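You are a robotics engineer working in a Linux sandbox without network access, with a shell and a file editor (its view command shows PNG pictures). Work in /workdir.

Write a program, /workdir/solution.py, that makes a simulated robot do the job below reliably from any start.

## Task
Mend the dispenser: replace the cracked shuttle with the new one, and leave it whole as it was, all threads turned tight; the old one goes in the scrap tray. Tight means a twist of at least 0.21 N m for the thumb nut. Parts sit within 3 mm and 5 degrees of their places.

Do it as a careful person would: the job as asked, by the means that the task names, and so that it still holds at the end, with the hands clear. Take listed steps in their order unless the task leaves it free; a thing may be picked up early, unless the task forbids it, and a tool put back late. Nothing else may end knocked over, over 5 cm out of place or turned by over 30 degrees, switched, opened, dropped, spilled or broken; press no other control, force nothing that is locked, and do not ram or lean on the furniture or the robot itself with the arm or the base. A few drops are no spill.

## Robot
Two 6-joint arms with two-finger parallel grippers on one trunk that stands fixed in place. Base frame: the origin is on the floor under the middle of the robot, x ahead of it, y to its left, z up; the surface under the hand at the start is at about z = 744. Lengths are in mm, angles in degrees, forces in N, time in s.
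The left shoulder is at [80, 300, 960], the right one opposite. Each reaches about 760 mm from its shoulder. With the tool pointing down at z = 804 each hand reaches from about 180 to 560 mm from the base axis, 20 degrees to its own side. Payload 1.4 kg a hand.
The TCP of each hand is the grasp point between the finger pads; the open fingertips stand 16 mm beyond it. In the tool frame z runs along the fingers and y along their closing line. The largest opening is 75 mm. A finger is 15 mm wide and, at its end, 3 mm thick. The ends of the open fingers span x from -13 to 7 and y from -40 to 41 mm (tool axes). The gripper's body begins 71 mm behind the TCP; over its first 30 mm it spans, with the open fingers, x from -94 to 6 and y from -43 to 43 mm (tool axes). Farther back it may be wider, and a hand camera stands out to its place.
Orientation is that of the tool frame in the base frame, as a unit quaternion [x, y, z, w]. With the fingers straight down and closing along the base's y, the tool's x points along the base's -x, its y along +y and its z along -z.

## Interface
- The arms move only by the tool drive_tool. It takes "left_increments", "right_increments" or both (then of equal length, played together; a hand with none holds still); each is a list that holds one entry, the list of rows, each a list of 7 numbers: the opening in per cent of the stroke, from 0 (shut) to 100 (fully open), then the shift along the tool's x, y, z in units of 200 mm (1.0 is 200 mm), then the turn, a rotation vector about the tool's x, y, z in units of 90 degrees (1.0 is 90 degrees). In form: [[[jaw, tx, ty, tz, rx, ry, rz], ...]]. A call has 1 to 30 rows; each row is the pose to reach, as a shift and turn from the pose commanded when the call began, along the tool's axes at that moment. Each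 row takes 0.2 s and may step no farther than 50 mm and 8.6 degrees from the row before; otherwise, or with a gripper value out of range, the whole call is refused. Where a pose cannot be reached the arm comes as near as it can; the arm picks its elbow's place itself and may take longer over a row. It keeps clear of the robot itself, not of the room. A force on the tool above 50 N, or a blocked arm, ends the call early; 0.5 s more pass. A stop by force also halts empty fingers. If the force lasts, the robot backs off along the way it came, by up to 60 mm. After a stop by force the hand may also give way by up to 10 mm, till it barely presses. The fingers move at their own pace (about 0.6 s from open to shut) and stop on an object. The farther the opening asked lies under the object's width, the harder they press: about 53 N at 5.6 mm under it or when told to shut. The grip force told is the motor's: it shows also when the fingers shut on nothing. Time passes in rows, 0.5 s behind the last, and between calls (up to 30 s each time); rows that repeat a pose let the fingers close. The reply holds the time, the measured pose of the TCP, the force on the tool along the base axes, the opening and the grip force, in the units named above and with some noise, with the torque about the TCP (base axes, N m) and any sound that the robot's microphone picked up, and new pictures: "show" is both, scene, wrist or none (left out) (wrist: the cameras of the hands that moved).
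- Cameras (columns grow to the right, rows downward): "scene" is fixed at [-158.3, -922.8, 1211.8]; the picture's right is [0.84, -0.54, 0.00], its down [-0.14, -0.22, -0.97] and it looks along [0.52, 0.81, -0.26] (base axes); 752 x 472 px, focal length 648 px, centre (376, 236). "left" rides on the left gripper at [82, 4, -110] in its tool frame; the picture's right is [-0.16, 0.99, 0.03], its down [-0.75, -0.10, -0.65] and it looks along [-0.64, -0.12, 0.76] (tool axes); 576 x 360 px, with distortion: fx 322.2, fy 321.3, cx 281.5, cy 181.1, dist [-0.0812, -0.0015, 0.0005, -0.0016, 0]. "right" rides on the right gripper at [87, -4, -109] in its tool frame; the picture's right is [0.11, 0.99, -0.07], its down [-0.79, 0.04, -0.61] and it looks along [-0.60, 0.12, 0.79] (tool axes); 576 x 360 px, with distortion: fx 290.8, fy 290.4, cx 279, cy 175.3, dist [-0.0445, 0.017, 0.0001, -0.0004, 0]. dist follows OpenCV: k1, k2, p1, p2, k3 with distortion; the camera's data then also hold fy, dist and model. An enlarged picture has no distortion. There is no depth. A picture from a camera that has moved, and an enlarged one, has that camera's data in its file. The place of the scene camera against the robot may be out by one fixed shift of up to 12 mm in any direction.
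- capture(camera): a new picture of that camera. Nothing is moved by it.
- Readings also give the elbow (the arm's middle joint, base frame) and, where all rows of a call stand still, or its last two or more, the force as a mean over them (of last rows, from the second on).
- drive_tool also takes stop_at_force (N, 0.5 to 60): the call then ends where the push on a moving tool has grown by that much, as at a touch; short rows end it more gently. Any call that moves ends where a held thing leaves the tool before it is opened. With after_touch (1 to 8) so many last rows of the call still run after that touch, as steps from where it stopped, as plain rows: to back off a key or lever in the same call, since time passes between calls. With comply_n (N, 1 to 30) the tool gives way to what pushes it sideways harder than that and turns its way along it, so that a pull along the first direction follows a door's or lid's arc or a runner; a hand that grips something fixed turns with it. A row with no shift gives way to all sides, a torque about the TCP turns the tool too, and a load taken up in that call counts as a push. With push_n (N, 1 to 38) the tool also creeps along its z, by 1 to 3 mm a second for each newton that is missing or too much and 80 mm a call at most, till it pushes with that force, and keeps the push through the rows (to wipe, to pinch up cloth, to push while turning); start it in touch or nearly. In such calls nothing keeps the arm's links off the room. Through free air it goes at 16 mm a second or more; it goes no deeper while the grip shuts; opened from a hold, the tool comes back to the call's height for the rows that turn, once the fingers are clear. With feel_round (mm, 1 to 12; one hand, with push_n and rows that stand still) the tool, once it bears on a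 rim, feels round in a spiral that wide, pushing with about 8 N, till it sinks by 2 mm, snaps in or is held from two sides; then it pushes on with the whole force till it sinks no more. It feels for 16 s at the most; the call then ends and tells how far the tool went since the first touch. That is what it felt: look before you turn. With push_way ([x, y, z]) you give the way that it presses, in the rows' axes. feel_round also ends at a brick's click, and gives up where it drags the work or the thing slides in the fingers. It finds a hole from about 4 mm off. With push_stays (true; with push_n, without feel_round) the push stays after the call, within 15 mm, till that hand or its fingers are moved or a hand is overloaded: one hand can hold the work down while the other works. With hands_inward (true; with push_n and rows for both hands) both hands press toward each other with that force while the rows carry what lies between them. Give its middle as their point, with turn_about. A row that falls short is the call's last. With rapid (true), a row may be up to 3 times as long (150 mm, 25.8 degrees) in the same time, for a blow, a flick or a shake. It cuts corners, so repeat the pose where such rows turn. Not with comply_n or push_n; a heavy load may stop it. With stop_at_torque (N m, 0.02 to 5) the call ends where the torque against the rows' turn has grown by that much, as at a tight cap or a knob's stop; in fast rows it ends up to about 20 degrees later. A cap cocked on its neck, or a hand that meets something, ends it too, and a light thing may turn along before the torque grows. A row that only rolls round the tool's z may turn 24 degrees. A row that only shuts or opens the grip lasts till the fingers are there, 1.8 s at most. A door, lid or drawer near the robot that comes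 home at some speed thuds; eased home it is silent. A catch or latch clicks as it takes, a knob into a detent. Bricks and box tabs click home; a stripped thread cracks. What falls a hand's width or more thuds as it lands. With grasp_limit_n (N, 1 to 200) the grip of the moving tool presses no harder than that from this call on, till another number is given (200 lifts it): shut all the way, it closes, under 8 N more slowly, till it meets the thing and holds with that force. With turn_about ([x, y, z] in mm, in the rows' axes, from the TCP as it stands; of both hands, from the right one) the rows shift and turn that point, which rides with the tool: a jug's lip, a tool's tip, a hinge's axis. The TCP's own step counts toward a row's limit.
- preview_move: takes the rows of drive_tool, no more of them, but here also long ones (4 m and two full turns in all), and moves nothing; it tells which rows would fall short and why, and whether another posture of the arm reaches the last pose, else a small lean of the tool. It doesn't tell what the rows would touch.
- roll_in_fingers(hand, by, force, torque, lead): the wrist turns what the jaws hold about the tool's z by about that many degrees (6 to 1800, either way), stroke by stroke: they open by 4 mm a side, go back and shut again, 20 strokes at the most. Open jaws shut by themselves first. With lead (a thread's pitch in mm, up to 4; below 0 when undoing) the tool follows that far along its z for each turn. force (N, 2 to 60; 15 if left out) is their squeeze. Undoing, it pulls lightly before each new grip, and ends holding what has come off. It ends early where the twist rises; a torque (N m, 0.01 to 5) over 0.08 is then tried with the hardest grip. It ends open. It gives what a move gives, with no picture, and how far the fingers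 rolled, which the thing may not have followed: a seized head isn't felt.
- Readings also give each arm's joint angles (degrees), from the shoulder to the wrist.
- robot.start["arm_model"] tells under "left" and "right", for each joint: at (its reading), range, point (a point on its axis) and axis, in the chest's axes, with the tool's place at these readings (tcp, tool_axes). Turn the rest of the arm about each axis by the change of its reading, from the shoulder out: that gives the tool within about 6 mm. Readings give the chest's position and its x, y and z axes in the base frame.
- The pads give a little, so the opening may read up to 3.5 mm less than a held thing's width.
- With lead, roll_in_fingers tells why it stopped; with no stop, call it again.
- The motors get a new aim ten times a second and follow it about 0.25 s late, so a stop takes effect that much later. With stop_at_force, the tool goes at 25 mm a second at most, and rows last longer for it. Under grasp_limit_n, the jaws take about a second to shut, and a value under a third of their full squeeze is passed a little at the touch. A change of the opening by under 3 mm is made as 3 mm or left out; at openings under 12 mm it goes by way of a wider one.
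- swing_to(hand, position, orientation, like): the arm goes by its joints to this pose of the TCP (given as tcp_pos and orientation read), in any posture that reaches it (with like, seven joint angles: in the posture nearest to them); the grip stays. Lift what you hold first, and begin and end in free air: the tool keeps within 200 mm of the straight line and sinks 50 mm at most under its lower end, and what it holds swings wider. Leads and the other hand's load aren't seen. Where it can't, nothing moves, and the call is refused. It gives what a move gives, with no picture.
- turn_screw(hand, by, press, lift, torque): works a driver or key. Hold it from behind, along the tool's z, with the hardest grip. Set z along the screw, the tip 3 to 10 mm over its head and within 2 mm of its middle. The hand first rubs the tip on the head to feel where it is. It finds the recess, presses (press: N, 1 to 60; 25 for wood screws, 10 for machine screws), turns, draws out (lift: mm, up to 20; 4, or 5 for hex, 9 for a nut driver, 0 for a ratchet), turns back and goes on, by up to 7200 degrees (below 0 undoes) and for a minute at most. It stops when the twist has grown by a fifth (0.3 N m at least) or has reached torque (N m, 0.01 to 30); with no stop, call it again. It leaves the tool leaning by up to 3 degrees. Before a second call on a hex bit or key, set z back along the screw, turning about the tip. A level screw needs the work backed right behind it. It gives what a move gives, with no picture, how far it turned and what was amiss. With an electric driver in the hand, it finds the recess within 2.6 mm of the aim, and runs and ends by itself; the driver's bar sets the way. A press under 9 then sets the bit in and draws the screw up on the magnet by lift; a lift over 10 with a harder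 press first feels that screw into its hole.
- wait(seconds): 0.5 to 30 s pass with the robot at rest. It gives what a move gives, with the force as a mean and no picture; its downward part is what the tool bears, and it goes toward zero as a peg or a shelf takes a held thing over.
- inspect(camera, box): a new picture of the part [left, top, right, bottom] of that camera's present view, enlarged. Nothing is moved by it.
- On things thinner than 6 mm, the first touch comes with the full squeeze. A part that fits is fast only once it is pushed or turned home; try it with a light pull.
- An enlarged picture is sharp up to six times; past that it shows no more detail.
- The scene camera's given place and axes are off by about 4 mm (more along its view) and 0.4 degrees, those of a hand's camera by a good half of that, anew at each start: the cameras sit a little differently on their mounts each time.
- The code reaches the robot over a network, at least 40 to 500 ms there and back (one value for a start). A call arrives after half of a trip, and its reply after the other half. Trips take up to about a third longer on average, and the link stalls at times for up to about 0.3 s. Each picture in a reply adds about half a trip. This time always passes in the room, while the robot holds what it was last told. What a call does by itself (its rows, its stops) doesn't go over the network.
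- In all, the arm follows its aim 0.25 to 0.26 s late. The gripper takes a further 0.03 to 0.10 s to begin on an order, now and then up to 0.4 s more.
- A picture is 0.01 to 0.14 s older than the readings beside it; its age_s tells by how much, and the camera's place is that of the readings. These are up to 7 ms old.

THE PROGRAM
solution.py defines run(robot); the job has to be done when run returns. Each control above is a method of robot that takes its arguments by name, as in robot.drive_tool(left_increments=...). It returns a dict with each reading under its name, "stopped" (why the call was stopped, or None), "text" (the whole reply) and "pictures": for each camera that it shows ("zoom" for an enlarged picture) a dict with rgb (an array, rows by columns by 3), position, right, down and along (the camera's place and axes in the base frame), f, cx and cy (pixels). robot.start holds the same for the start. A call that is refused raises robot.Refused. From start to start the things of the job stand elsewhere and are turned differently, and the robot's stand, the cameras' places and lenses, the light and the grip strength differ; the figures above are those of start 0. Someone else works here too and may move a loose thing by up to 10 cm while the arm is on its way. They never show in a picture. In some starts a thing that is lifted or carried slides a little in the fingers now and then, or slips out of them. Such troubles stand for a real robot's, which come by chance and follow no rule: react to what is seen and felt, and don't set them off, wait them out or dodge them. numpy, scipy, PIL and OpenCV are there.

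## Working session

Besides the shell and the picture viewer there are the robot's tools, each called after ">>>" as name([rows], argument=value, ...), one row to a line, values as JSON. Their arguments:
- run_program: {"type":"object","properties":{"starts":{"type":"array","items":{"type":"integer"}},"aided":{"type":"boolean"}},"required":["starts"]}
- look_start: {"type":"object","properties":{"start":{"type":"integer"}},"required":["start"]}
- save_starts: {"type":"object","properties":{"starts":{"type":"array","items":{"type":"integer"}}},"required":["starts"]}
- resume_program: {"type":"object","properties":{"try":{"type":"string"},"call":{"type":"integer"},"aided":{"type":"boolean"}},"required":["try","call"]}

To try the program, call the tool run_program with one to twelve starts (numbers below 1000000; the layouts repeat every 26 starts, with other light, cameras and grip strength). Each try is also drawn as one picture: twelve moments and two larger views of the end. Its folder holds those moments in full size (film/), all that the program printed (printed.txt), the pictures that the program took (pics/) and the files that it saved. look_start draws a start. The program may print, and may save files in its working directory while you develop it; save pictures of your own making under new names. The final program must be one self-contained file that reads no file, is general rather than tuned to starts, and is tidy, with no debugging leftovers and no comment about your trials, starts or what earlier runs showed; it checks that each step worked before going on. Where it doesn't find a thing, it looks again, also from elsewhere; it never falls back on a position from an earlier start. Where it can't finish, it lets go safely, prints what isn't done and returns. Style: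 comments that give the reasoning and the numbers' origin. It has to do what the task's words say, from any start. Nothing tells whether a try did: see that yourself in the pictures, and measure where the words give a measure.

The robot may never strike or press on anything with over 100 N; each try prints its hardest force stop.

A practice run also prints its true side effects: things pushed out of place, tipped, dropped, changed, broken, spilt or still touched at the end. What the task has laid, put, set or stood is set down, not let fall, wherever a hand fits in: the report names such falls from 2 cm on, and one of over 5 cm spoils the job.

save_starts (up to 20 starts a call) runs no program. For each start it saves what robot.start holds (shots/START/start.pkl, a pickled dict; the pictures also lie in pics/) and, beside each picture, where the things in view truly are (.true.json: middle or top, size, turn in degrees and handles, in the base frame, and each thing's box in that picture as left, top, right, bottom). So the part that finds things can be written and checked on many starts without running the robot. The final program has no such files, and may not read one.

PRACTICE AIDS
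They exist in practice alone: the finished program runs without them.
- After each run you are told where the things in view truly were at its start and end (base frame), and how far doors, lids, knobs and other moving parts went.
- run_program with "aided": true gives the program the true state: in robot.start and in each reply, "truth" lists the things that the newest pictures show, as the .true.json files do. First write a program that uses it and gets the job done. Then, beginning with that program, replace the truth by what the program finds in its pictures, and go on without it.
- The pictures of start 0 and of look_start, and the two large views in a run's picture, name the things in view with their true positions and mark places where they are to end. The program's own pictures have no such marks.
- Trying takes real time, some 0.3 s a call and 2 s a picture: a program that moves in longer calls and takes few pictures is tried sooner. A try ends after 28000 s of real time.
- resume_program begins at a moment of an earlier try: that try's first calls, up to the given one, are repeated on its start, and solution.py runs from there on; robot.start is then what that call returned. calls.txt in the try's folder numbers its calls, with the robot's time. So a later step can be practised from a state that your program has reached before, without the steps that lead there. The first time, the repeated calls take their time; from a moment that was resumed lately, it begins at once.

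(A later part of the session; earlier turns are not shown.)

```bash
cd /workdir && cat lib/h_handling.py lib/i_nuts.py
```

```text
# ---------------------------------------------------------------------------
# Taking things, and setting them down
# ---------------------------------------------------------------------------

# Things travel this far over the table: clear of the tray's rim, and not far to fall if they slip.
HOVER = 44 * UP
# The doubt in the pose of a shuttle that can only have slid along its channel.
IN_CHANNEL = (0.5, 4, 0.3, 0.3, 0.01, 0.3)


def nut_grasp(heading, tilt):
    """The pads' middle on the nut's axis, their tips 3 mm over what it sits on."""
    return hand_at(about(2, heading) @ [-3.5, 0, 3], heading, tilt)


def shuttle_grasps(size):
    """Ways to carry a shuttle, each with its merit: by its sides, best at its middle, or by the faces of its knob."""
    return ([(1.5 - abs(y) / 50, hand_at((0, y - 5 * way, 5), 90 * way, tilt))
             for y, tilt, way in itertools.product((0, -25, 25), (12, 26, 37, 47), (1, -1))]
            + [(0.6, hand_at((-5 * way, KNOB * size, 18 * size), 90 - 90 * way, tilt))
               for tilt, way in itertools.product((12, 26, 42, 52), (1, -1))])


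class Handling(Scene):
    def see(self, arm, thing):
        """Look at a thing that lies under the open hand, and bring its place up to date."""
        if thing is self.hopper:
            self.look(arm)
            return
        if thing.carrier is None:
            views = [self.picture(arm)]
            doubt = (8, 8, 4, 1, 1, 0.01 if thing in self.nuts else 6)
        else:
            views = self.look(arm)
            doubt = (5, 5, 0.2, 0.5, 0.5, 0.01) if thing in self.nuts else IN_CHANNEL
        # From the hover a loose thing is sought afresh, which also tells a shuttle's two ends apart.
        if thing.carrier is None and arm.way_out is None and self.note(thing, views):
            return
        if not self.refine(views, thing, doubt) and not self.note(thing, views):
            thing.lose()
            raise Trouble(f"the {thing.name} isn't where it was")

    def take(self, arm, thing, grasp, spare, way_out=HOVER):
        """Grip a thing. grasp is the tool's pose in its frame; the fingers open by `spare` more than its width."""
        planned, lengthwise = thing.where(), self.lengthwise(thing, grasp)
        if thing in (self.old, self.new):
            thing.width = self.size * (KNOB_WIDTH if lengthwise else SHUTTLE_WIDTH)

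        def goal():
            self.see(arm, thing)
            T = thing.where()
            T = pose(planned[:3, :3], T[:3, 3]) if thing in self.nuts else T
            if (np.linalg.norm(offset(planned, T).reshape(2, 3), axis=1) > [18, 12]).any():
                raise Trouble(f"the {thing.name} lies otherwise than it seemed")
            return T @ grasp

        self.go(arm, shift(*way_out) @ planned @ grasp, min(thing.width + spare, STROKE))
        T = goal()
        arm.move(shift(*0.8 * way_out) @ T)
        arm.way_out = way_out
        arm.settle(shift(z=3) @ T, 2.5)
        arm.glide(goal(), tremor=0.7)
        local = inv(arm.where()) @ thing.where()
        arm.grip(0)
        if not arm.holds(thing.width):
            raise Trouble(f"the fingers shut to {arm.width():.0f} mm, which isn't the {thing.name}")
        # The pads centre what they hold and square it up.
        up = local[:3, 2] * [1, 0, 1] / math.hypot(local[0, 2], local[2, 2])
        across = np.array([0, math.copysign(1, local[1, int(lengthwise)]), 0])
        axes = [np.cross(across, up), across, up] if lengthwise else [across, np.cross(up, across), up]
        thing.carrier, thing.local = arm, pose(np.transpose(axes), (local[0, 3], inv(grasp)[1, 3], local[2, 3]))

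    def lengthwise(self, thing, grasp):
        """Whether the fingers close along a thing's y. A nut counts as held along its x."""
        return thing not in self.nuts and abs(grasp[1, 1]) > 0.7

    def feel_load(self, thing):
        if not thing.carrier.holds(thing.width):
            raise Trouble(f"the {thing.name} has slipped out of the fingers")

    def see_load(self, views, thing):
        """Find how a thing lies in the fingers. Between flat pads it can only slide and pitch."""
        self.feel_load(thing)
        doubt = (1, 3, 3, 6, 0.7, 0.01 if thing in self.nuts else 0.7)
        if self.lengthwise(thing, thing.local):
            doubt = (3, 1, 3, 3, 6, 0.7)
        return self.refine(views, thing, doubt, apply(thing.carrier.where(), [0, 0, 8]))

    def set_down(self, thing, spot, spare, way_out=HOVER):
        """Lower a held thing from over a spot until it rests there, and let go."""
        arm = thing.carrier
        goal = spot @ inv(thing.local)
        self.feel_load(thing)
        arm.settle(shift(*0.8 * way_out) @ goal, 2.5)
        arm.way_out = way_out
        arm.move(shift(z=10) @ goal, 12)
        if arm.glide(shift(z=-4) @ goal, 5, tremor=0.5)[2] < -14:
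            raise Trouble(f"the {thing.name} meets something on its way down")
        self.feel_load(thing)
        T = thing.where()
        arm.release(thing.width + spare)
        thing.put(upright((*T[:2, 3], apply(spot, thing.body.starts)[:, 2].min()), bearing(T[:3, 0])))
        arm.leave()

    def ease(self, room, T):
        """The merit of coming down round a shuttle; less if the hand gets near what stands at the back."""
        opening = SHUTTLE_WIDTH * self.size + 26
        merit = room.merit([T, shift(*HOVER) @ T], opening)
        if merit > 0.3:
            points, radii = room.arm.balls(room.arm.angles_for(T), opening)
            merit = min(merit, max(0.3, (on_map(self.back_room, points) - radii).min() / 30))
        return merit

    def free_spots(self, thing):
        """Poses in which a thing could lie on bare table, each with its merit."""
        room, dice = self.room(self.arms[0], thing), np.random.default_rng(0)
        for cell in dice.permutation(MAP[(self.table_room > 40) & (MAP[..., 0] < 650) & (abs(MAP[..., 1]) < 400)]):
            spot = upright((*cell, self.table), dice.uniform(0, 360))
            dots = apply(spot, thing.body.dots)
            merit = min(on_map(self.table_room, dots).min() / 35, room.gaps(dots).min() / 30)
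            if merit > 0.6:
                yield merit, spot

    def plan(self, thing, holds, use):
        """The best hold to begin with, and where to lay the thing for another hold (None if it will do).

        Holds are (merit, arm, grasp); use(arm, grasp) is their merit for what comes next. Merits are
        multiplied like chances, and each laying down costs a fifth.
        """
        def chances(merits):
            return np.sqrt(np.clip(merits, 0, 1.2) / 1.2)

        rooms = {arm: self.room(arm, thing, alone=True) for arm in self.arms}
        if thing.carrier in self.arms:
            first, holds = np.r_[1, np.zeros(len(holds))], [(1.5, thing.carrier, inv(thing.local))] + holds
        else:
            first = chances([min(merit, self.ease(rooms[arm], thing.where() @ grasp)) for merit, arm, grasp in holds])
        worth, spots = chances([use(arm, grasp) for _, arm, grasp in holds]), [None] * len(holds)
        if (first * worth).max() <= 0.7 * worth.max():
            free = list(itertools.islice(self.free_spots(thing), 300))
            table = chances([[min(free_merit, merit, self.ease(rooms[arm], spot @ grasp)) for merit, arm, grasp in holds]
                             for free_merit, spot in free]).reshape(-1, len(holds))
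            for _, (row, (_, spot)) in itertools.product(range(3), zip(table, free)):
                through = row * (row * worth).max() * (0.8 - norm((spot - thing.where())[:3, 3]) / 4000)
                for better in np.flatnonzero(through > worth):
                    worth[better], spots[better] = through[better], spot
        best = np.argmax(first * worth)
        if first[best] * worth[best] < 0.1:
            raise Trouble(f"no arm can take the {thing.name} as it is needed")
        log('PLAN', (first * worth).max(), holds[best][1].side, 'tilt', 180 - lean(holds[best][2]), holds[best][2][:3, 3], None if spots[best] is None else (spots[best][:3, 3], bearing(spots[best][:3, 0])))  #DBG
        return *holds[best][1:], spots[best]

    def bring(self, thing, grasps, use):
        """Get a shuttle into a hand so that it can be used, and return that arm."""
        holds = [(merit, arm, grasp) for arm in self.arms for merit, grasp in grasps + shuttle_grasps(self.size)]
        for _ in range(6):
            if not thing.known():
                self.seek(thing)
            arm, grasp, spot = self.plan(thing, holds, use)
            self.stand_by(self.other(arm))
            if thing.carrier is not arm:
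                self.take(arm, thing, grasp, 26)
                arm.leave()
                self.see_load([self.picture(arm)], thing)
            if spot is None:
                return arm
            self.go(arm, shift(*HOVER) @ spot @ inv(thing.local))
            self.set_down(thing, spot, 26)
        raise Trouble(f"the {thing.name} doesn't come to lie as it is needed")
# ---------------------------------------------------------------------------
# The thumb nuts
# ---------------------------------------------------------------------------

PITCH = 1.  # of a 6 mm thread
# Twists (N m) for stops, which go by what lies beyond the joints' friction. A free nut stays under SNUG.
# TIGHT is half as much again as the task asks, and about what the pads can hold on the nut's rim.
SNUG, ASKED, TIGHT = 0.1, 0.21, 0.33
# A single reading of the twist includes the joints' friction, up to 0.2 N m on a free nut.
STIFF = 0.35


class NutHand:
    """A hand at a nut on its rod. It is tilted, since the arm can't point straight down this far out and
    this high, and so it turns the nut by swinging round it, stroke by stroke."""

    def __init__(self, scene, nut, rod):
        self.scene, self.nut, self.rod = scene, nut, rod
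        seat, options = scene.at(rod, 0, NUT_SEAT)[:3, 3], []
        for arm, tilt in itertools.product(scene.arms, (25, 33, 41)):
            room = scene.room(arm, *scene.things, alone=True)
            headings = bearing(seat - arm.linkage.root) + np.arange(-80, 81, 5)
            free = [room.merit([shift(*seat + z * UP) @ nut_grasp(h, tilt) for z in (0, 20)], 42) > 0.5 for h in headings]
            for good, run in itertools.groupby(zip(free, headings), key=lambda entry: entry[0]):
                run = [heading for _, heading in run]
                options.append((good * (run[-1] - run[0]) - 1.5 * tilt, arm, tilt, run[0], run[-1]))
        _, self.arm, self.tilt, self.low, self.high = max(options, key=lambda option: option[0])
        if max(option[0] for option in options) < -20:
            raise Trouble("neither arm can turn the nut where it is")
        self.middle, self.opening = (self.low + self.high) / 2, nut.width + 17
        self.press = 4.
        log('NUTHAND', self.arm.side, self.tilt, self.low, self.high)  #DBG
        if nut.carrier is not scene.other(self.arm):
            scene.stand_by(scene.other(self.arm))

    @property
    def rise(self):
        """How far the nut stands over its seat."""
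        return self.nut.local[2, 3] - NUT_SEAT * self.scene.size

    @rise.setter
    def rise(self, height):
        self.nut.put(self.scene.at(self.rod, 0, NUT_SEAT) @ shift(z=height), self.scene.base)

    def heading(self):
        return self.middle + wrap(bearing(self.arm.where()[:3, 1]) - 90 - self.middle)

    def at(self, heading, higher=0.):
        return shift(*self.nut.where()[:3, 3] + higher * UP) @ nut_grasp(heading, self.tilt)

    def arc(self, start, end, pace, press=0.):
        count = max(1, math.ceil(abs(end - start) / pace))
        return [self.arm.pressing(self.at(h), -press * UP) for h in np.linspace(start, end, count + 1)[1:]]

    def measure(self, closely=False):
        """See where the hand is, and how high the nut stands."""
        views = self.scene.look(self.arm, *[apply(self.nut.where(), 5 * UP), 70] * closely)
        if not self.scene.refine(views, self.nut, (0.2, 0.2, 3, 0.5, 0.5, 0.01)):
            raise Trouble("the thumb nut isn't seen on its rod")
        self.rise = self.rise
        log('RISE', self.rise)  #DBG

    def approach(self, heading):
        self.scene.go(self.arm, self.at(heading, 30), self.opening)
        self.measure()
        self.arm.move(self.at(heading, 24))
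        self.arm.way_out = 30 * UP
        self.arm.settle(self.at(heading, 1), 2.5)

    def stroke(self, start, end, press=0., pace=20.):
        """Open, swing to the start, shut and turn the nut to the end."""
        now = self.heading()
        back, turn = self.arc(now, start, 20), self.arc(start, end, pace, press)
        loosen = self.arc(now, now, 1) * 2 if self.arm.opening == 0 else []
        openings = [0, self.opening][:len(loosen)] + [self.opening] * (len(back) + 1) + [0] * (len(turn) + 1)
        self.arm.play(loosen + back + back[-1:] * 2 + turn, openings)
        if not self.arm.holds(self.nut.width):
            raise Trouble("the fingers have missed the thumb nut")
        self.rise += PITCH * (end - start) / 360
        log('  twist', self.twist())  #DBG

    def twist(self):
        return self.arm.twist(self.nut.where()[:3, 3])

    def let_go(self):
        self.arm.release(self.opening)
        self.arm.leave()

    def stood_firm(self, before):
        """Whether the dispenser has kept its pose. It stands free, so if not, it is pressed down harder from now on."""
        self.measure()
        turned = abs(offset(before, self.scene.base.where())[5]) > 3
        self.press += 8 * turned
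        if self.press > 20:
            raise Trouble("the dispenser turns along with the thumb nut")
        return not turned

    def break_loose(self):
        """The first turn is short, in case the dispenser turns along."""
        while True:
            before = self.scene.base.where()
            self.stroke(self.middle - 8, self.middle, self.press, 2)
            self.arm.play(self.arc(self.heading(), self.heading(), 1))
            if self.stood_firm(before):
                return

    def unscrew(self):
        """Ends with the nut in the hand, over its rod."""
        self.approach(self.middle - 8)
        self.break_loose()
        turned = measured = 0.
        while turned < 12 * 360:
            self.stroke(self.low, self.high)
            turned += self.high - self.low
            if turned - measured > 600:
                self.measure()
                measured = turned
            # About five turns of thread hold it. A light pull then lifts it 9 mm or more, but before that under 4.
            if self.rise > 4.4 or turned > 6 * 360:
                grasp, height = inv(self.arm.where()) @ self.nut.where(), self.arm.where()[2, 3]
                self.arm.play([self.arm.pressing(self.at(self.high, 14))] * 2)
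                log('PULL', self.rise, self.arm.where()[2, 3] - height)  #DBG
                if self.arm.where()[2, 3] - height > 6:
                    self.nut.put(upright((self.arm.where() @ grasp)[:3, 3], self.heading() - 90), self.arm)
                    self.arm.way_out = 12 * UP
                    self.arm.leave()
                    return
        raise Trouble("the thumb nut doesn't come off")

    def handy(self, room, point, opening):
        """The heading from which the fingers have most room around a nut at this point."""
        headings = np.arange(self.low, self.high + 1, 5)
        merits = [room.merit([shift(*point + z * UP) @ nut_grasp(h, self.tilt) for z in (8, 30)], opening)
                  - abs(h - self.middle) / 500 for h in headings]
        return headings[np.argmax(merits)]

    def park(self):
        """Stand the nut on the top plate, between its rod and the knob: a short way, and nowhere to fall."""
        scene, spare = self.scene, 11
        heading = self.handy(scene.room(self.arm, self.nut), scene.at(0.56 * self.rod, 0, NUT_SEAT)[:3, 3],
                             self.nut.width + spare)

        def spot():
            return self.upright_at(scene.at(0.56 * self.rod, 0, NUT_SEAT)[:3, 3], heading)

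        scene.go(self.arm, shift(z=28) @ spot() @ inv(self.nut.local))
        scene.see_load(scene.look(self.arm), self.nut)
        scene.set_down(self.nut, spot(), spare, 28 * UP)
        self.nut.put(self.nut.where(), scene.top)
        scene.see(self.arm, self.nut)

    def upright_at(self, point, heading):
        """The held nut's pose when it stands at a point, with the hand at a heading."""
        return upright(point, heading + math.copysign(90, self.nut.local[1, 0]))

    def fetch(self):
        scene, nut = self.scene, self.nut
        if not nut.known():
            scene.seek(nut)
            scene.stand_by(scene.other(self.arm))
        room, point = scene.room(self.arm, nut), nut.where()[:3, 3]
        if point[2] > scene.at(z=NUT_SEAT - 10)[2, 3]:
            grasp = nut_grasp(self.handy(room, point, nut.width + 13), self.tilt)
        else:
            grasp = max((nut_grasp(heading, tilt) for tilt in (25, 12, 41) for heading in range(0, 360, 10)),
                        key=lambda g: room.merit([shift(*point + z * UP) @ g for z in (4, 30)], nut.width + 13))
        scene.take(self.arm, nut, inv(nut.where()) @ shift(*point) @ grasp, 13, 28 * UP)

    def set_on_rod(self):
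        """The nut drops 6 mm onto the rod if it comes down within a millimetre of it; else it stays on top."""
        scene, arm = self.scene, self.arm
        heading = np.clip(self.heading(), self.low + 10, self.high - 10)

        def over(height, aside=0 * UP):
            top = scene.at(self.rod, 0, ROD_TOP)[:3, 3]
            return self.upright_at(top + aside + height * UP, heading) @ inv(self.nut.local)

        scene.go(arm, over(17))
        arm.way_out = 20 * UP
        arm.settle(over(6), 2)
        for attempt in range(12):
            # The first tries go to the place seen, the later ones round it in a widening spiral.
            aside = 0.6 * math.sqrt(max(attempt - 1, 0)) * about(2, 137 * attempt)[:, 0]
            if attempt % 3 == 0:
                if not scene.see_load(scene.look(arm, scene.at(self.rod, 0, ROD_TOP + 3)[:3, 3], 65), self.nut):
                    raise Trouble("the thumb nut lies askew in the fingers")
            arm.settle(over(3, aside), 1.)
            miss = arm.glide(over(-4, aside), 2.5, -UP, tremor=0.6)
            scene.feel_load(self.nut)
            log('PECK', attempt, miss)  #DBG
            if miss[2] > -1.5:
                self.rise = (ROD_TOP - NUT_SEAT) * scene.size - 6
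                arm.way_out = 30 * UP
                return
            arm.move(over(6))
        raise Trouble("the thumb nut doesn't go onto its rod")

    def screw(self, way):
        """Screw the nut down by so many mm. Returns whether it ran freely."""
        angle = 360 * way / PITCH
        count = math.ceil(angle / (self.high - self.low))
        for _ in range(count):
            self.stroke(self.middle + angle / count / 2, self.middle - angle / count / 2, 1.5)
            if self.twist() > STIFF:
                return False
        return True

    def run_down(self):
        """Screw the nut down to just over the plate. Alone it can't be tightened: it would only tip the plate.

        Its height is seen to 0.7 mm, so it is left that far up.
        """
        for _ in range(6):
            if self.rise < 2.6:
                self.screw(self.rise - 0.7)
                return
            if not self.screw(min(self.rise - 1.6, 2)):
                self.stroke(self.low, self.high)  # it has begun crooked
            self.measure(bool(self.rise < 2.6))
        raise Trouble(f"the thumb nut stays {self.rise:.1f} mm over the plate")

    def wring(self, twist, angle, pace):
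        """Turn the nut on by this angle at most. Returns whether the twist has come up to the one given."""
        start = min(self.high, self.middle + angle / 2)
        self.approach(start)
        before = self.scene.base.where()
        self.stroke(start, start, self.press)
        turn = self.arc(start, 2 * self.middle - start, pace, self.press)
        stopped = self.arm.play(turn, stop_at_torque=twist)
        log('WRING', stopped, start - self.heading(), twist)  #DBG
        self.let_go()
        if not stopped and twist > SNUG:
            self.stood_firm(before)
        return stopped
```

```bash
cd /workdir && cat lib/j_job.py
```

```text
# ---------------------------------------------------------------------------
# The shuttles
# ---------------------------------------------------------------------------

# A shuttle's depth is how far its nose is inside the channel. Its stop is behind the guide plate from 60 on.
HOME, PAST, OUT = NOSE - MOUTH, 69., -14.
# The stop needs the plate 11 mm up; at 19 the top plate would come off the rods.
LIFT = 15.7


class Exchange:
    """Two hands at the dispenser: the holder raises the hopper by an end of its guide plate, along the rods,
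    while the puller slides a shuttle through under it by the knob."""

    def __init__(self, scene):
        self.scene, self.weight, options = scene, 1.5, []
        for self.holder, self.end, self.tilt in itertools.product(scene.arms, (-1, 1), (61, 56)):
            options.append((max(self.merit(self.puller, grasp) for grasp in self.knob_grasps()),
                            self.holder, self.end, self.tilt))
        merit, self.holder, self.end, self.tilt = max(options, key=lambda option: option[0])
        log('EXCHANGE', merit, self.holder.side, self.end, self.tilt)  #DBG
        if merit < 0.1:
            raise Trouble("the two hands can't both get at the dispenser as it stands")

    @property
    def puller(self):
        return self.scene.other(self.holder)

    def knob_grasps(self):
        """Any steeper, and the fingers' heels meet the top plate; any flatter, and the camera meets the table."""
        return [hand_at((0, -52 * self.scene.size, 8), 90, tilt) for tilt in (42, 45, 48)]

    def plate_grasp(self):
        size = self.scene.size
        return hand_at((43 * size * self.end, 0, GUIDE_SEAT * size + 1), 90 + 90 * self.end, self.tilt)

    def station(self, depth, pitch, height=0., aside=0.):
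        """A shuttle's pose on its way. With its knob raised (pitch), the hand clears the robot's stand."""
        nose = self.scene.at(0, MOUTH + depth, CHANNEL_FLOOR) @ shift(aside, 0, height)
        pitch *= np.interp(depth, (30, 50, PAST), (1, 0.75, 0))
        return nose @ pose(about(0, -pitch)) @ shift(y=-NOSE * self.scene.size)

    def depth(self, shuttle):
        return (inv(self.scene.base.where()) @ shuttle.where())[1, 3] / self.scene.size + HOME

    def course(self, grasp):
        """The merit of the puller's whole way with this grasp, and the pitch to do it with."""
        scene = self.scene
        holding = scene.room(self.holder, scene.base, *[t for t in scene.things if t.carrier], alone=True)
        grips = [scene.at(x * self.end, 0, z) @ self.plate_grasp() for x, z in ((0, LIFT), (0, 0), (45, 20))]
        hold = holding.merit(grips, scene.hopper.width + 14)
        if hold <= 0:
            return hold, 0
        room = scene.room(self.puller, scene.old, scene.new, alone=True)
        home = room.merit([self.station(HOME, 0) @ grasp], SHUTTLE_WIDTH * scene.size)
        room.other = self.holder.balls(self.holder.angles_for(grips[0]), scene.hopper.width)
        return max((min(hold, home, room.merit([self.station(depth, pitch) @ grasp for depth in (OUT, 12, 30, 50, 60, PAST)],
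                                               SHUTTLE_WIDTH * scene.size)) - pitch / 100, pitch) for pitch in (0, 4, 8, 12))

    def merit(self, arm, grasp):
        from_the_front = grasp[1, 2] > 0.5 and grasp[1, 3] < -40
        return self.course(grasp)[0] if arm is self.puller and from_the_front else 0.

    def hold_up(self):
        """Raise the hopper by finding its weight. Pulled up by position alone it would stick, then jump."""
        scene, arm = self.scene, self.holder
        goal, point = scene.at(z=LIFT) @ inv(scene.hopper.local), scene.at(z=GUIDE_SEAT + LIFT)[:3, 3]
        softness = np.radians(SOFTNESS) @ arm.levers(goal, point)[:, 2] ** 2
        for _ in range(10):
            arm.glide(goal, 5, self.weight * UP, point, 0.8)
            scene.feel_load(scene.hopper)
            miss = scene.at(z=LIFT)[2, 3] - scene.hopper.where()[2, 3]
            log('LIFT', self.weight, miss, softness)  #DBG
            if abs(miss) < 0.7:
                return
            self.weight = min(self.weight + 0.75 * miss / softness, 9)
        if abs(miss) > 2:
            raise Trouble("the hopper doesn't rise as it should")

    def lift(self):
        scene = self.scene
        way_out = scene.base.where()[:3, :3] @ [45 * self.end, 0, 20]
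        scene.take(self.holder, scene.hopper, self.plate_grasp(), 14, way_out)
        # The rods keep the plate in place, so here it is the hand that the grip has squared up.
        scene.look(self.holder)
        scene.hopper.put(scene.base.where(), self.holder)
        self.hold_up()

    def check_gap(self, views):
        """The puller's camera looks straight into the gap. The plate may have sagged in the holder's fingers."""
        scene = self.scene
        if scene.refine(views, scene.hopper, (0.05, 0.05, 3, 0.05, 1.5, 0.05), scene.at(z=GUIDE_SEAT + LIFT)[:3, 3]):
            miss = scene.at(z=LIFT)[2, 3] - scene.hopper.where()[2, 3]
            log('GAP', miss, lean(scene.hopper.where()))  #DBG
            if abs(miss) > 1 or lean(scene.hopper.where()) > 2.5:
                self.hold_up()

    def take_knob(self, shuttle):
        scene = self.scene
        grasp = max(self.knob_grasps(), key=lambda g: self.merit(self.puller, g))
        scene.stand_by(self.holder)
        scene.take(self.puller, shuttle, grasp, 18, scene.base.where()[:3, :3] @ [0, -25, 25])
        # The channel keeps the shuttle level and square, so here it is the hand that the grip has moved.
        place = self.station(self.depth(shuttle), 0)
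        scene.look(self.puller)
        shuttle.put(place, self.puller)

    def slide(self, shuttle, depths, height):
        """Slide the held shuttle on in stages, each too short to drag the dispenser if it is blocked."""
        pitch = self.course(inv(shuttle.local))[1]
        for depth in depths:
            way = self.scene.base.where()[:3, 1] * np.sign(depth - self.depth(shuttle))
            for push in (0, 1.2, 2.5):
                lag = self.puller.glide(self.station(depth, pitch, height) @ inv(shuttle.local), 6, push * way, tremor=0.7) @ way
                self.scene.feel_load(shuttle)
                log('SLIDE', depth, push, lag)  #DBG
                if lag < 5:
                    break
            else:
                raise Trouble(f"the {shuttle.name} sticks {HOME - self.depth(shuttle):.0f} mm from home")

    def draw_out(self):
        scene, old = self.scene, self.scene.old
        self.take_knob(old)
        if self.depth(old) > PAST:
            self.slide(old, [PAST], 0.5)
        self.lift()
        self.check_gap(scene.look(self.puller))
        self.slide(old, [depth for depth in (50, 30, 8, OUT) if depth < self.depth(old)], 1)
        scene.lower_hopper()
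        self.puller.way_out = 5 * UP
        scene.see_load(scene.look(self.puller), old)
        if self.depth(old) > 0:
            raise Trouble("the cracked shuttle is still in the channel")

    def enter(self):
        """Bring the new shuttle's nose into the channel, which is only 2 mm wider. A miss merely bends the wrist."""
        scene, arm, new = self.scene, self.puller, self.scene.new
        pitch = self.course(inv(new.local))[1]
        for aside, height in ((0, 2), (0, 2), (0.8, 2.5), (-0.8, 2.5), (0, 3.5), (0, 0.8), (1.6, 2), (-1.6, 2)):
            arm.settle(self.station(-7, pitch, height, aside) @ inv(new.local))
            views = scene.look(arm, scene.at(0, MOUTH, GUIDE_SEAT + 6)[:3, 3], 100)
            self.check_gap(views)
            if not scene.see_load(views, new):
                raise Trouble("the new shuttle isn't seen in the fingers")
            arm.settle(self.station(-4, pitch, height, aside) @ inv(new.local), 0.9)
            log('NOSE', (inv(self.station(0, pitch)) @ new.where() @ [0, NOSE * scene.size, 0, 1])[:3] - [0, NOSE * scene.size, 0])  #DBG
            arm.glide(self.station(10, pitch, height, aside) @ inv(new.local), 2.5, tremor=0.8)
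            log('ENTER', aside, height, self.depth(new))  #DBG
            if self.depth(new) > 5.5:
                return
        raise Trouble("the new shuttle doesn't go into the channel")

    def slide_in(self):
        scene, arm, new = self.scene, self.puller, self.scene.new
        if new.carrier is scene.base:
            self.take_knob(new)
        else:
            scene.bring(new, [(1.5, grasp) for grasp in self.knob_grasps()], self.merit)
            scene.go(arm, self.station(OUT - 12, self.course(inv(new.local))[1], 6) @ inv(new.local))
            scene.see_load(scene.look(arm), new)
            arm.way_out = 5 * UP
        if self.depth(new) < PAST - 5:
            self.lift()
            if self.depth(new) < 5:
                self.enter()
            self.slide(new, [depth for depth in (30, 50, PAST) if depth > self.depth(new)], 1.5)
            scene.refine(scene.look(arm), new, IN_CHANNEL)
            self.slide(new, [PAST] * bool(self.depth(new) < PAST - 4), 1)
            scene.lower_hopper()
        # The channel's end wall is the shuttle's place.
        self.slide(new, [HOME - 4], 0.5)
        arm.glide(self.station(HOME, 0) @ inv(new.local), 4, 2 * scene.base.where()[:3, 1], tremor=0.6)
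        scene.leave_in_channel(new)
        scene.see(arm, new)
        log('HOME', self.depth(new) - HOME)  #DBG
        if new.carrier is not scene.base or self.depth(new) < HOME - 2:
            raise Trouble("the new shuttle isn't home")


# ---------------------------------------------------------------------------
# The job
# ---------------------------------------------------------------------------

class Job(Handling):
    """Each step goes on from wherever the things are, so it can be tried again after trouble."""

    def lower_hopper(self):
        arm = self.hopper.carrier
        if arm.holds(self.hopper.width):
            arm.glide(self.base.where() @ inv(self.hopper.local), 6, 0.5 * UP, tremor=0.7)
        self.hopper.put(self.base.where(), self.base)
        arm.release(self.hopper.width + 14)
        self.stand_by(arm)

    def leave_in_channel(self, shuttle):
        arm, depth = shuttle.carrier, (inv(self.base.where()) @ shuttle.where())[1, 3]
        shuttle.put(self.at(z=CHANNEL_FLOOR) @ shift(y=min(depth, 0)), self.base)
        arm.release(shuttle.width + 18)
        arm.way_out = self.base.where()[:3, :3] @ [0, -25, 25]
        arm.leave()

    def in_channel(self, shuttle):
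        x, y, z = apply(inv(self.at(0, MOUTH, CHANNEL_FLOOR)) @ shuttle.where(), [0, NOSE * self.size, 0])
        return abs(x) < 8 and abs(z) < 10 and 0 < y < 110

    def take_off(self, nut, rod):
        hand = NutHand(self, nut, rod)
        if nut.carrier is self.base:
            hand.unscrew()
        elif nut.carrier is None:
            hand.fetch()
        if nut.carrier is not self.top:
            hand.park()

    def tray_spot(self, arm, grasp):
        """The best place in the tray for the cracked shuttle in this grasp, with its merit."""
        room, best = self.room(arm, self.old, alone=True), (0., None)
        # Held by the knob, it is let down nose first, so that the slanting fingers stay clear of the rim.
        lie = shift(y=NOSE * self.size) @ pose(about(0, -6 * (grasp[1, 3] < -40))) @ shift(y=-(NOSE + 3) * self.size)
        for end, turn, x, y in itertools.product((0, 180), (0, -12, 12, -24, 24), (0, -12, 12), (0, -6, 6)):
            spot = self.tray.where() @ upright((x, y, TRAY_FLOOR), end + turn) @ lie
            merit = min(room.gaps(apply(spot, self.old.body.dots) * [1, 1, 0] + (self.tray.where()[2, 3] + 28) * UP).min() / 15, 1.5)
            if merit > best[0]:
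                best = max(best, (min(merit, room.merit([spot @ grasp, shift(*HOVER) @ spot @ grasp], self.old.width + 12)), spot),
                           key=lambda option: option[0])
        return best[0] - 0.15, best[1]

    def scrap(self):
        old = self.old
        if old.carrier is self.base:
            Exchange(self).draw_out()
        if not old.known():
            self.seek(old)
        if not self.in_tray():
            if not self.tray.known():
                self.seek(self.tray)
            arm = self.bring(old, shuttle_grasps(self.size), lambda a, grasp: self.tray_spot(a, grasp)[0])
            self.stand_by(self.other(arm))
            self.go(arm, shift(*HOVER) @ self.tray_spot(arm, inv(old.local))[1] @ inv(old.local))
            views = [self.picture(arm)]
            self.see_load(views, old)
            if not self.refine(views, self.tray, (6, 6, 3, 0.7, 0.7, 2)):
                self.tray.lose()
                raise Trouble("the scrap tray isn't where it was")
            spot = self.tray_spot(arm, inv(old.local))[1]
            if spot is None:
                raise Trouble("the hand can't get into the scrap tray")
            self.set_down(old, spot, 12)
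            self.face(arm, self.tray.where()[:3, 3], 0, 0, 300)
            views = [self.picture(arm)]
            self.note(self.tray, views)
            if not self.refine(views, old, (8, 8, 3, 1, 1, 6)) and not self.note(old, views):
                old.lose()
            if not self.in_tray():
                raise Trouble("the cracked shuttle isn't seen in the scrap tray")

    def in_tray(self):
        if not (self.old.known() and self.tray.known()) or self.old.carrier:
            return False
        corners = apply(inv(self.tray.where()) @ self.old.where(), self.old.body.starts)
        return (np.abs(corners[:, :2]) < self.tray.body.starts[:, :2].max(0) + 2).all()

    def put_on(self, nut, rod):
        hand = NutHand(self, nut, rod)
        if nut.carrier is self.base:
            hand.approach(hand.middle)
        else:
            if nut.carrier is not hand.arm:
                hand.fetch()
            hand.set_on_rod()
        hand.run_down()
        hand.let_go()

    def tighten(self):
        """By turns, so that the plate stays level: snug, tight, and tight again as each nut may ease the other.

        From snug to tight is about 25 degrees, and a stop comes a quarter second late: hence short, slow strokes.
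        """
        hands = [NutHand(self, nut, rod) for nut, rod in zip(self.nuts, (-ROD_X, ROD_X))][::-1]

        def both(rounds, *stroke):
            return any(all([hand.wring(*stroke) for hand in hands]) for _ in range(rounds))

        if not both(6, SNUG, 150, 5):
            raise Trouble("the thumb nuts don't come to bear")
        # Poor pads slip before TIGHT is reached. The nuts must then at least withstand what is asked.
        if not (both(3, TIGHT, 27, 2) and both(2, TIGHT, 27, 2) or both(1, ASKED, 27, 2)):
            raise Trouble("the thumb nuts don't get tight")

    def back_off(self):
        """After trouble: note what has been lost, let go of what is fast in the dispenser, and come out."""
        for arm in sorted(self.arms, key=lambda a: a is self.hopper.carrier):
            load = next((t for t in self.things if t.carrier is arm), None)
            if load is self.hopper:
                self.lower_hopper()
            elif load in (self.old, self.new) and self.in_channel(load):
                if self.hopper.carrier is not self.base:
                    self.lower_hopper()
                self.leave_in_channel(load)
            elif load is None or not arm.holds(load.width):
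                if load is not None:
                    load.lose()
                if arm.opening == 0:
                    arm.release(min(max(arm.width(), 25) + 15, STROKE))
            arm.leave()

    def give_up(self):
        """Lay down what is still in a hand, and fold the arms."""
        for thing in self.things:
            with contextlib.suppress(Trouble):
                if thing.carrier in self.arms:
                    room = self.room(thing.carrier, thing)
                    for _, spot in self.free_spots(thing):
                        if self.ease(room, spot @ inv(thing.local)) > 0.5:
                            self.go(thing.carrier, shift(*HOVER) @ spot @ inv(thing.local))
                            self.set_down(thing, spot, 26)
                            break
        self.fold()

    def fold(self):
        for arm in self.arms:
            with contextlib.suppress(Trouble):
                self.stand_by(arm)

    def steps(self):
        rods = list(zip(("first", "second"), self.nuts, (-ROD_X, ROD_X)))
        return ([("finding the things", self.survey)]
                + [(f"taking off the {name} nut", functools.partial(self.take_off, *rod)) for name, *rod in rods]
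                + [("scrapping the cracked shuttle", self.scrap),
                   ("fitting the new shuttle", lambda: Exchange(self).slide_in())]
                + [(f"putting back the {name} nut", functools.partial(self.put_on, *rod)) for name, *rod in rods]
                + [("tightening the nuts", self.tighten)])

    def attempt(self, name, step):
        for _ in range(5):
            try:
                step()
                return True
            except Trouble as trouble:
                print(f"Trouble in {name}: {trouble}.")
                log('TROUBLE', name, trouble)  #DBG
            for _ in range(3):
                with contextlib.suppress(Trouble):
                    self.back_off()
                    break
        return False


def run(robot):
    job = Job(robot)
    steps = job.steps()
    while steps and job.attempt(*steps[0]):
        steps.pop(0)
    if steps:
        job.give_up()
        print("Not done: " + "; ".join(name for name, _ in steps) + ".")
    else:
        job.fold()
        print("Done: the new shuttle is in, both nuts are tight, and the cracked shuttle lies in the scrap tray.")
```

```bash
cd /workdir && cat lib/c_vision.py lib/f_find.py
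```

```text
# ---------------------------------------------------------------------------
# Pictures, and fitting shapes to their edges
# ---------------------------------------------------------------------------

class View:
    """A picture with its lens. `camera` is its pose, `clear` marks the pixels that no hand covers."""

    def __init__(self, picture):
        self.rgb = np.asarray(picture["rgb"], np.uint8)
        u, _, vt = np.linalg.svd(np.array([picture["right"], picture["down"], picture["along"]], float).T)
        self.camera = pose(u @ vt, picture["position"])
        self.focal = np.array([picture["f"], picture.get("fy", picture["f"])], float)
        self.centre = np.array([picture["cx"], picture["cy"]], float) - 0.5  # to pixel indices
        self.lens = np.array(picture.get("dist", np.zeros(5)), float)
        self.height, self.width = self.rgb.shape[:2]
        self.clear = np.ones((self.height, self.width), np.uint8)
        # The square root lets edges in shadow count about as much as lit ones.
        self.tone = 16 * np.sqrt(cv2.GaussianBlur(self.rgb.astype(np.float32), (0, 0), 0.6) + 10)

    def project(self, points):
        p = apply(inv(self.camera), points)
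        x, y = (p[..., k] / np.maximum(p[..., 2], 1.) for k in (0, 1))
        k1, k2, p1, p2, k3 = self.lens
        r = np.minimum(x * x + y * y, 2.)  # the lens formula folds back outside the picture
        g = 1 + r * (k1 + r * (k2 + r * k3))
        xy = np.clip(x * y, -1, 1)
        return np.stack([x * g + 2 * p1 * xy + p2 * (r + 2 * np.minimum(x * x, 2)),
                         y * g + 2 * p2 * xy + p1 * (r + 2 * np.minimum(y * y, 2))], -1) * self.focal + self.centre

    def rays(self, pixels):
        K = np.array([[self.focal[0], 0, self.centre[0]], [0, self.focal[1], self.centre[1]], [0, 0, 1]])
        xy = cv2.undistortPoints(np.array(pixels, float).reshape(-1, 1, 2), K, self.lens).reshape(-1, 2)
        rays = np.c_[xy, np.ones(len(xy))] @ self.camera[:3, :3].T
        return rays / np.linalg.norm(rays, axis=1)[:, None]

    def on_level(self, pixels, z):
        """Where the pixels' rays meet a level plane (very far off if they don't)."""
        rays, eye = self.rays(pixels), self.camera[:3, 3]
        return eye + rays * ((z - eye[2]) / np.minimum(rays[:, 2], -1e-3))[:, None]

    def paint(self, mask, corners, value):
        """Fill the outline of a convex block into a mask."""
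        corners = corners[apply(inv(self.camera), corners)[:, 2] > 5]
        if len(corners) > 2:
            cv2.fillConvexPoly(mask, cv2.convexHull(np.round(self.project(corners)).astype(np.int32)), value)

    def sees(self, pixels):
        inside = (pixels > 3).all(-1) & (pixels < [self.width - 4, self.height - 4]).all(-1)
        at = np.round(pixels[inside]).astype(int)
        inside[inside] = self.clear[at[:, 1], at[:, 0]] > 0
        return inside

    def across(self, points, directions):
        """Pixels of edge points, and the unit normals of the edges there."""
        pixels = self.project(points)
        along = self.project(points + 0.2 * directions) - pixels
        along /= np.maximum(np.linalg.norm(along, axis=1), 1e-9)[:, None]
        return pixels, np.c_[-along[:, 1], along[:, 0]]

    def profiles(self, pixels, normals, reach):
        """The colours across edge points, every half pixel, averaged a little along the edges."""
        steps = np.arange(-reach - 1, reach + 1.01, 0.5)
        line = pixels[:, None] + steps[:, None] * normals[:, None]
        along = (normals[:, ::-1] * [1, -1])[:, None]
        return steps, sum(cv2.remap(self.tone, (line + a * along).astype(np.float32), None, cv2.INTER_CUBIC,
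                                    borderMode=cv2.BORDER_REPLICATE) for a in (-1.5, 0, 1.5)) / 3

    def edges_near(self, pixels, normals, reach):
        """Distance and strength of the four strongest edges within reach of each point."""
        steps, colours = self.profiles(pixels, normals, reach)
        change = colours[:, 2:] - colours[:, :-2]
        grey = change.mean(2, keepdims=True)
        return peaks(steps[1:-1], np.sqrt(grey[..., 0] ** 2 + 1.5 * ((change - grey) ** 2).sum(2)), 4)

    def edges(self):
        return edge_field(self.tone) * self.clear[..., None]

    def cover(self, bodies, margin):
        """The pixels that placed bodies, [(body, pose)], cover, and a margin around them."""
        mask = np.zeros_like(self.clear)
        for body, T in bodies:
            for block in body.blocks():
                self.paint(mask, apply(T, block), 1)
        return cv2.dilate(mask, np.ones((2 * margin + 1,) * 2)) > 0

    def coloured(self, colour):
        hue, spread, strength = colour
        smooth = cv2.GaussianBlur(self.rgb.astype(np.float32) / 255, (0, 0), 1.)
        h, s, v = cv2.split(cv2.cvtColor(smooth, cv2.COLOR_RGB2HSV))
        return (np.abs(wrap(h - hue)) < spread) & (s > strength) & (v > 0.13) & (self.clear > 0)


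def edge_field(tone):
    """For each pixel, (cos, sin) of twice the gradient's angle, fading to 0 where there is no edge."""
    smooth = cv2.GaussianBlur(tone, (0, 0), 1.)
    gx, gy = cv2.Sobel(smooth, -1, 1, 0) / 8, cv2.Sobel(smooth, -1, 0, 1) / 8
    xx, xy, yy = (gx * gx).sum(2), (gx * gy).sum(2), (gy * gy).sum(2)
    # Dividing by the strongest gradient nearby keeps the ridges narrow.
    scale = 1 / (cv2.dilate(xx + yy, np.ones((5, 5))) + 12)
    return cv2.GaussianBlur(np.dstack([(xx - yy) * scale, 2 * xy * scale]), (0, 0), 1.3)


def peaks(steps, strength, count):
    """The highest peaks in each row, placed between the samples by a parabola. Under 2 is grain."""
    a, b, c = strength[:, :-2], strength[:, 1:-1], strength[:, 2:]
    height = np.where((b > a) & (b >= c) & (b > 2), b, 0)
    place = steps[1:-1] + np.clip(0.25 * (a - c) / np.minimum(a - 2 * b + c, -1e-6), -0.5, 0.5)
    best = np.argsort(-height, 1)[:, :count]
    return np.take_along_axis(place, best, 1), np.take_along_axis(height, best, 1)


def doubled(normals):
    return np.c_[normals[:, 0] ** 2 - normals[:, 1] ** 2, 2 * normals[:, 0] * normals[:, 1]]


def outline(view, bodies, others=(), gap=3.):
    """Points, pixels and normals of the edges of placed bodies, [(body, pose)], that a view should show."""
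    eye = view.camera[:3, 3]
    found = [(T, *body.edges(apply(inv(T), eye), gap / view.focal[0])) for body, T in bodies]
    points = np.vstack([apply(T, p) for T, p, _ in found])
    pixels, normals = view.across(points, np.vstack([d @ T[:3, :3].T for T, _, d in found]))
    keep = view.sees(pixels)
    # A body is shrunk a hair so as not to hide its own edges.
    for group, grow in ((bodies, -0.15), (others, -0.15)):
        for body, T in group:
            keep[keep] = ~body.hides(apply(inv(T), eye), apply(inv(T), points[keep]), grow)
    return points[keep], pixels[keep], normals[keep]


def slide(view, bodies, others, reach):
    """Slide an outline over the picture; returns the shift in space at which it matches best, and how well."""
    points, pixels, normals = outline(view, bodies, others, 4.)
    if len(pixels) < 10:
        return np.eye(4), 0.
    field = np.pad(view.edges, ((reach, reach), (reach, reach), (0, 0)))
    side = 2 * reach + 1
    match = sum(field[v:v + side, u:u + side] @ d
                for (u, v), d in zip(np.round(pixels).astype(int), doubled(normals).astype(np.float32)))
    row, column = np.unravel_index(match.argmax(), match.shape)
    depth = np.median(apply(inv(view.camera), points)[:, 2])
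    way = view.camera[:3, :2] @ (np.array([column - reach, row - reach]) / view.focal) * depth
    return shift(*way), match.max() / (len(pixels) + 20)


def fit(views, bodies, T, doubt, others=(), pivot=None, reaches=(8, 5, 3, 2, 1.5), guess=None):
    """Move the frame T, which carries bodies [(body, pose in T)], until their edges lie on the pictures'.

    doubt: how far T may be off (three shifts, and three turns about the pivot, in its own axes).
    Returns the new T and the share of edge points that found an edge within a pixel.
    """
    pivot = T[:3, 3] if pivot is None else pivot
    start, T, share = T, T if guess is None else guess, 0.
    moved = np.r_[apply(T @ inv(start), pivot) - pivot, offset(start, T)[3:]]
    axes = np.kron(np.eye(2), start[:3, :3])
    stiffness = axes / np.square(doubt) @ axes.T
    for reach in reaches:
        rates, places, heights = [], [], []
        for view in views:
            points, pixels, normals = outline(view, [(b, T @ P) for b, P in bodies], others)
            if len(points):
                rate = np.stack([((view.project(points + 0.1 * e) - pixels) * normals).sum(1)
                                 for e in np.eye(3)], 1) * 10
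                rates.append(np.c_[rate, np.radians(np.cross(points - pivot - moved[:3], rate))])
                place, height = view.edges_near(pixels, normals, reach)
                places.append(place)
                heights.append(np.minimum(height, 15))
        if sum(map(len, rates)) < 12:
            return T, 0.
        J, place, height = np.vstack(rates), np.vstack(places), np.vstack(heights)
        step = np.zeros(6)
        # Each point is drawn to all edges near it, less and less widely, so that stray edges lose their pull.
        for width in np.maximum(0.5 * reach * 0.85 ** np.arange(6), 0.5):
            miss = place - (J @ step)[:, None]
            pull = height * np.exp(-0.5 * (miss / width) ** 2)
            total = pull.sum(1) + 1e-9
            # Neighbouring points err alike, so about six of them count as one measurement.
            weight = total / (total + 3) / (6 * width ** 2)
            step += np.linalg.solve(J.T @ (J * weight[:, None]) + stiffness,
                                    J.T @ (weight * (pull * miss).sum(1) / total) - stiffness @ (moved + step))
        moved += step
        T = nudged(start, moved, pivot)
        share = float(((np.abs(place - (J @ step)[:, None]) < 1) & (height > 3)).any(1).mean())
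    return T, share


def search(views, bodies, T, doubt, others=(), pivot=None, reach=30, scale=1., guess=None):
    """fit() from several first guesses, since parallel edges can trap a single one.

    reach: how many pixels the outline may be off in the first view; scale: its enlargement.
    """
    def attempt(first, reaches=(7 * scale, 4 * scale, 2.5 * scale)):
        return fit(views, bodies, T, doubt, others, pivot, reaches, first)

    guess = T if guess is None else guess
    moved = slide(views[0], [(b, guess @ P) for b, P in bodies], others, reach)[0] @ guess
    best = max(attempt(guess), attempt(moved), key=lambda found: found[1])
    # The distance is what a picture tells least well.
    away = 0.02 * (apply(best[0], bodies[0][0].starts.mean(0)) - views[0].camera[:3, 3])
    best = max([best] + [attempt(shift(*sign * away) @ best[0]) for sign in (-1, 1)], key=lambda found: found[1])
    return attempt(best[0], (4 * scale, 2.5 * scale, 2, 1.5))
# ---------------------------------------------------------------------------
# Finding things anywhere in a picture
# ---------------------------------------------------------------------------

# Hue, how far the cameras' colour casts may shift it, and least saturation.
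RED, TEAL, STRAW, BRASS = (346, 28, 0.33), (175, 35, 0.5), (50, 18, 0.25), (42, 20, 0.45)
# A map of the table within the arms' reach: rows go along x, columns along y.
CELL = 2.
MAP = np.dstack(np.mgrid[200:900:CELL, -560:560:CELL])


def patches(view, mask, level):
    """The larger patches of a mask, as rectangles on a level within reach: (middle, direction, length, width)."""
    count, labels, stats, _ = cv2.connectedComponentsWithStats(cv2.dilate(mask.astype(np.uint8), np.ones((5, 5))))
    for label in sorted(range(1, count), key=lambda n: -stats[n, cv2.CC_STAT_AREA])[:12]:
        pixels = np.argwhere((labels == label) & mask)[:, ::-1]
        if len(pixels) > 30:
            points = view.on_level(pixels[::len(pixels) // 2000 + 1], level)
            middle, sides, angle = cv2.minAreaRect(points[:, :2].astype(np.float32))
            if (MAP[0, 0] < middle).all() and (middle < MAP[-1, -1]).all():
                yield np.array(middle), angle + 90 * (sides[0] < sides[1]), max(sides), min(sides)


def find(view, bodies, guesses, doubt, others, colour=None, reach=24):
    """The best fit from several rough guesses, and its share of matching edges.

    The first of the bodies has to be well in view, and to show the colour if one is given.
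    """
    ranked = []
    for T in guesses:
        step, match = slide(view, [(b, T @ P) for b, P in bodies], others, reach)
        ranked.append((match, T, step @ T))
    best = None, 0.
    for _, T, guess in sorted(ranked, key=lambda entry: -entry[0])[:5]:
        T, share = search([view], bodies, T, doubt, others, reach=8, guess=guess)
        dots = apply(T @ bodies[0][1], bodies[0][0].dots)
        dots += 0.2 * (dots.mean(0) - dots)
        shown = view.sees(view.project(dots))
        for body, P in others:
            shown &= ~body.hides(apply(inv(P), view.camera[:3, 3]), apply(inv(P), dots), 0.)
        columns, rows = np.round(view.project(dots[shown])).astype(int).T
        if share > best[1] and shown.mean() > 0.4 and (not colour or view.coloured(colour)[rows, columns].mean() > 0.3):
            best = T, share
    return best


def from_above(view, image, level):
    """An image of a view, laid out on the map as if all it shows were on one level."""
    pixels = view.project(np.dstack([MAP, np.full(MAP.shape[:2], level)]))
    return cv2.remap(image.astype(np.float32), pixels.astype(np.float32), None, cv2.INTER_LINEAR)


def on_map(chart, points):
    cells = np.clip(np.round((points[..., :2] - MAP[0, 0]) / CELL).astype(int), 0, np.array(MAP.shape[:2]) - 1)
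    return chart[cells[..., 0], cells[..., 1]]


def find_tray(view, others, table):
    """The tray shows the same rectangle, about 110 by 170 mm, on the level of its rim and of its floor.

    Returns its pose, its half width and half length, and how well its weakest side matches.
    """
    shown = (view.clear > 0) & ~view.cover(others, 3) & ~view.coloured((0, 181, 0.55))
    field = 0
    for level, weight in ((TRAY_RIM, 0.6), (TRAY_FLOOR / 2, 0.4)):
        known = cv2.erode(from_above(view, shown, table + level), np.ones((5, 5)))[..., None]
        field += weight * np.dstack([edge_field(from_above(view, view.tone, table + level)) * known, 1 - known])
    best, side = (None, None, 0.), 640
    for angle in range(0, 180, 3):
        warp = cv2.getRotationMatrix2D((MAP.shape[1] / 2, MAP.shape[0] / 2), angle, 1.)
        warp[:, 2] += (side - np.array(MAP.shape[1::-1])) / 2
        cosine, sine, hidden = cv2.split(cv2.warpAffine(field, warp, (side, side)))
        across = cosine * math.cos(math.radians(2 * angle)) + sine * math.sin(math.radians(2 * angle))
        pairs = []
        for axis, strength, run, halves in ((1, across, (1, 74), range(24, 31)), (0, -across, (46, 1), range(37, 47))):
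            # A hidden stretch counts as a faint edge.
            lines = cv2.blur(strength + 0.18 * hidden, run)
            pairs.append([cv2.min(np.roll(lines, half, axis), np.roll(lines, -half, axis)) for half in halves])
        long_sides, ends = (functools.reduce(cv2.max, pair) for pair in pairs)
        _, match, _, (column, row) = cv2.minMaxLoc((long_sides + ends + 2 * cv2.min(long_sides, ends)) / 4)
        if match > best[2]:
            y, x = cv2.invertAffineTransform(warp) @ [column, row, 1]
            halves = [CELL * (least + np.argmax([p[row, column] for p in pair])) for pair, least in zip(pairs, (24, 37))]
            best = upright(np.r_[MAP[0, 0] + CELL * np.array([x, y]), table], 90 - angle), halves, match
    return best


def chart_table(views, bodies, table):
    """Two maps: how far the table goes on from each place, and how far it is to what stands behind it."""
    things = np.ones(MAP.shape[:2], np.uint8)
    for body, T in bodies:
        corners = (apply(T, body.starts)[:, 1::-1] - MAP[0, 0, ::-1]) / CELL
        cv2.fillConvexPoly(things, cv2.convexHull(corners.astype(np.int32)), 0)
    apart = CELL * cv2.distanceTransform(things, cv2.DIST_L2, 3)
    votes = np.zeros(MAP.shape[:2])
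    for view in views:
        shown = (view.clear > 0) & ~view.cover(bodies, 6) & (view.rgb.min(2) < 235)
        seen = (from_above(view, shown, table) > 0.99) & (apart > 12)
        near = seen & (apart < 40)
        if near.sum() > 1000:
            # Bare table has the tint of what lies around the things, and no edge parts it from there.
            tone = from_above(view, cv2.GaussianBlur(view.tone, (0, 0), 1.5), table) + 1
            tint = tone / tone.sum(2, keepdims=True)
            alike = np.linalg.norm(tint - np.median(tint[near], 0), axis=2) < 0.015
            plain = from_above(view, np.linalg.norm(view.edges, axis=2), table) < 0.17
            count, labels = cv2.connectedComponents((seen & alike & plain).astype(np.uint8), connectivity=4)
            joined = np.bincount(labels[near], minlength=count) > 150
            votes += seen * np.where(joined[labels] & (labels > 0), 1, -1)
    bare = (votes > 0) | (apart <= 12)
    behind = (votes < 0) & (apart > 55) & (np.cumsum(bare, 0) * CELL > 50)
    standing = cv2.morphologyEx(behind.astype(np.uint8), cv2.MORPH_OPEN, np.ones((15, 15)))
    bare = cv2.morphologyEx(bare.astype(np.uint8), cv2.MORPH_CLOSE, np.ones((11, 11)))
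    bare |= binary_fill_holes(bare) & (apart < 55)  # the things' shadows
    return (CELL * cv2.distanceTransform(np.pad(bare[1:-1, 1:-1], 1), cv2.DIST_L2, 3),
            CELL * cv2.distanceTransform(1 - standing, cv2.DIST_L2, 3))
```

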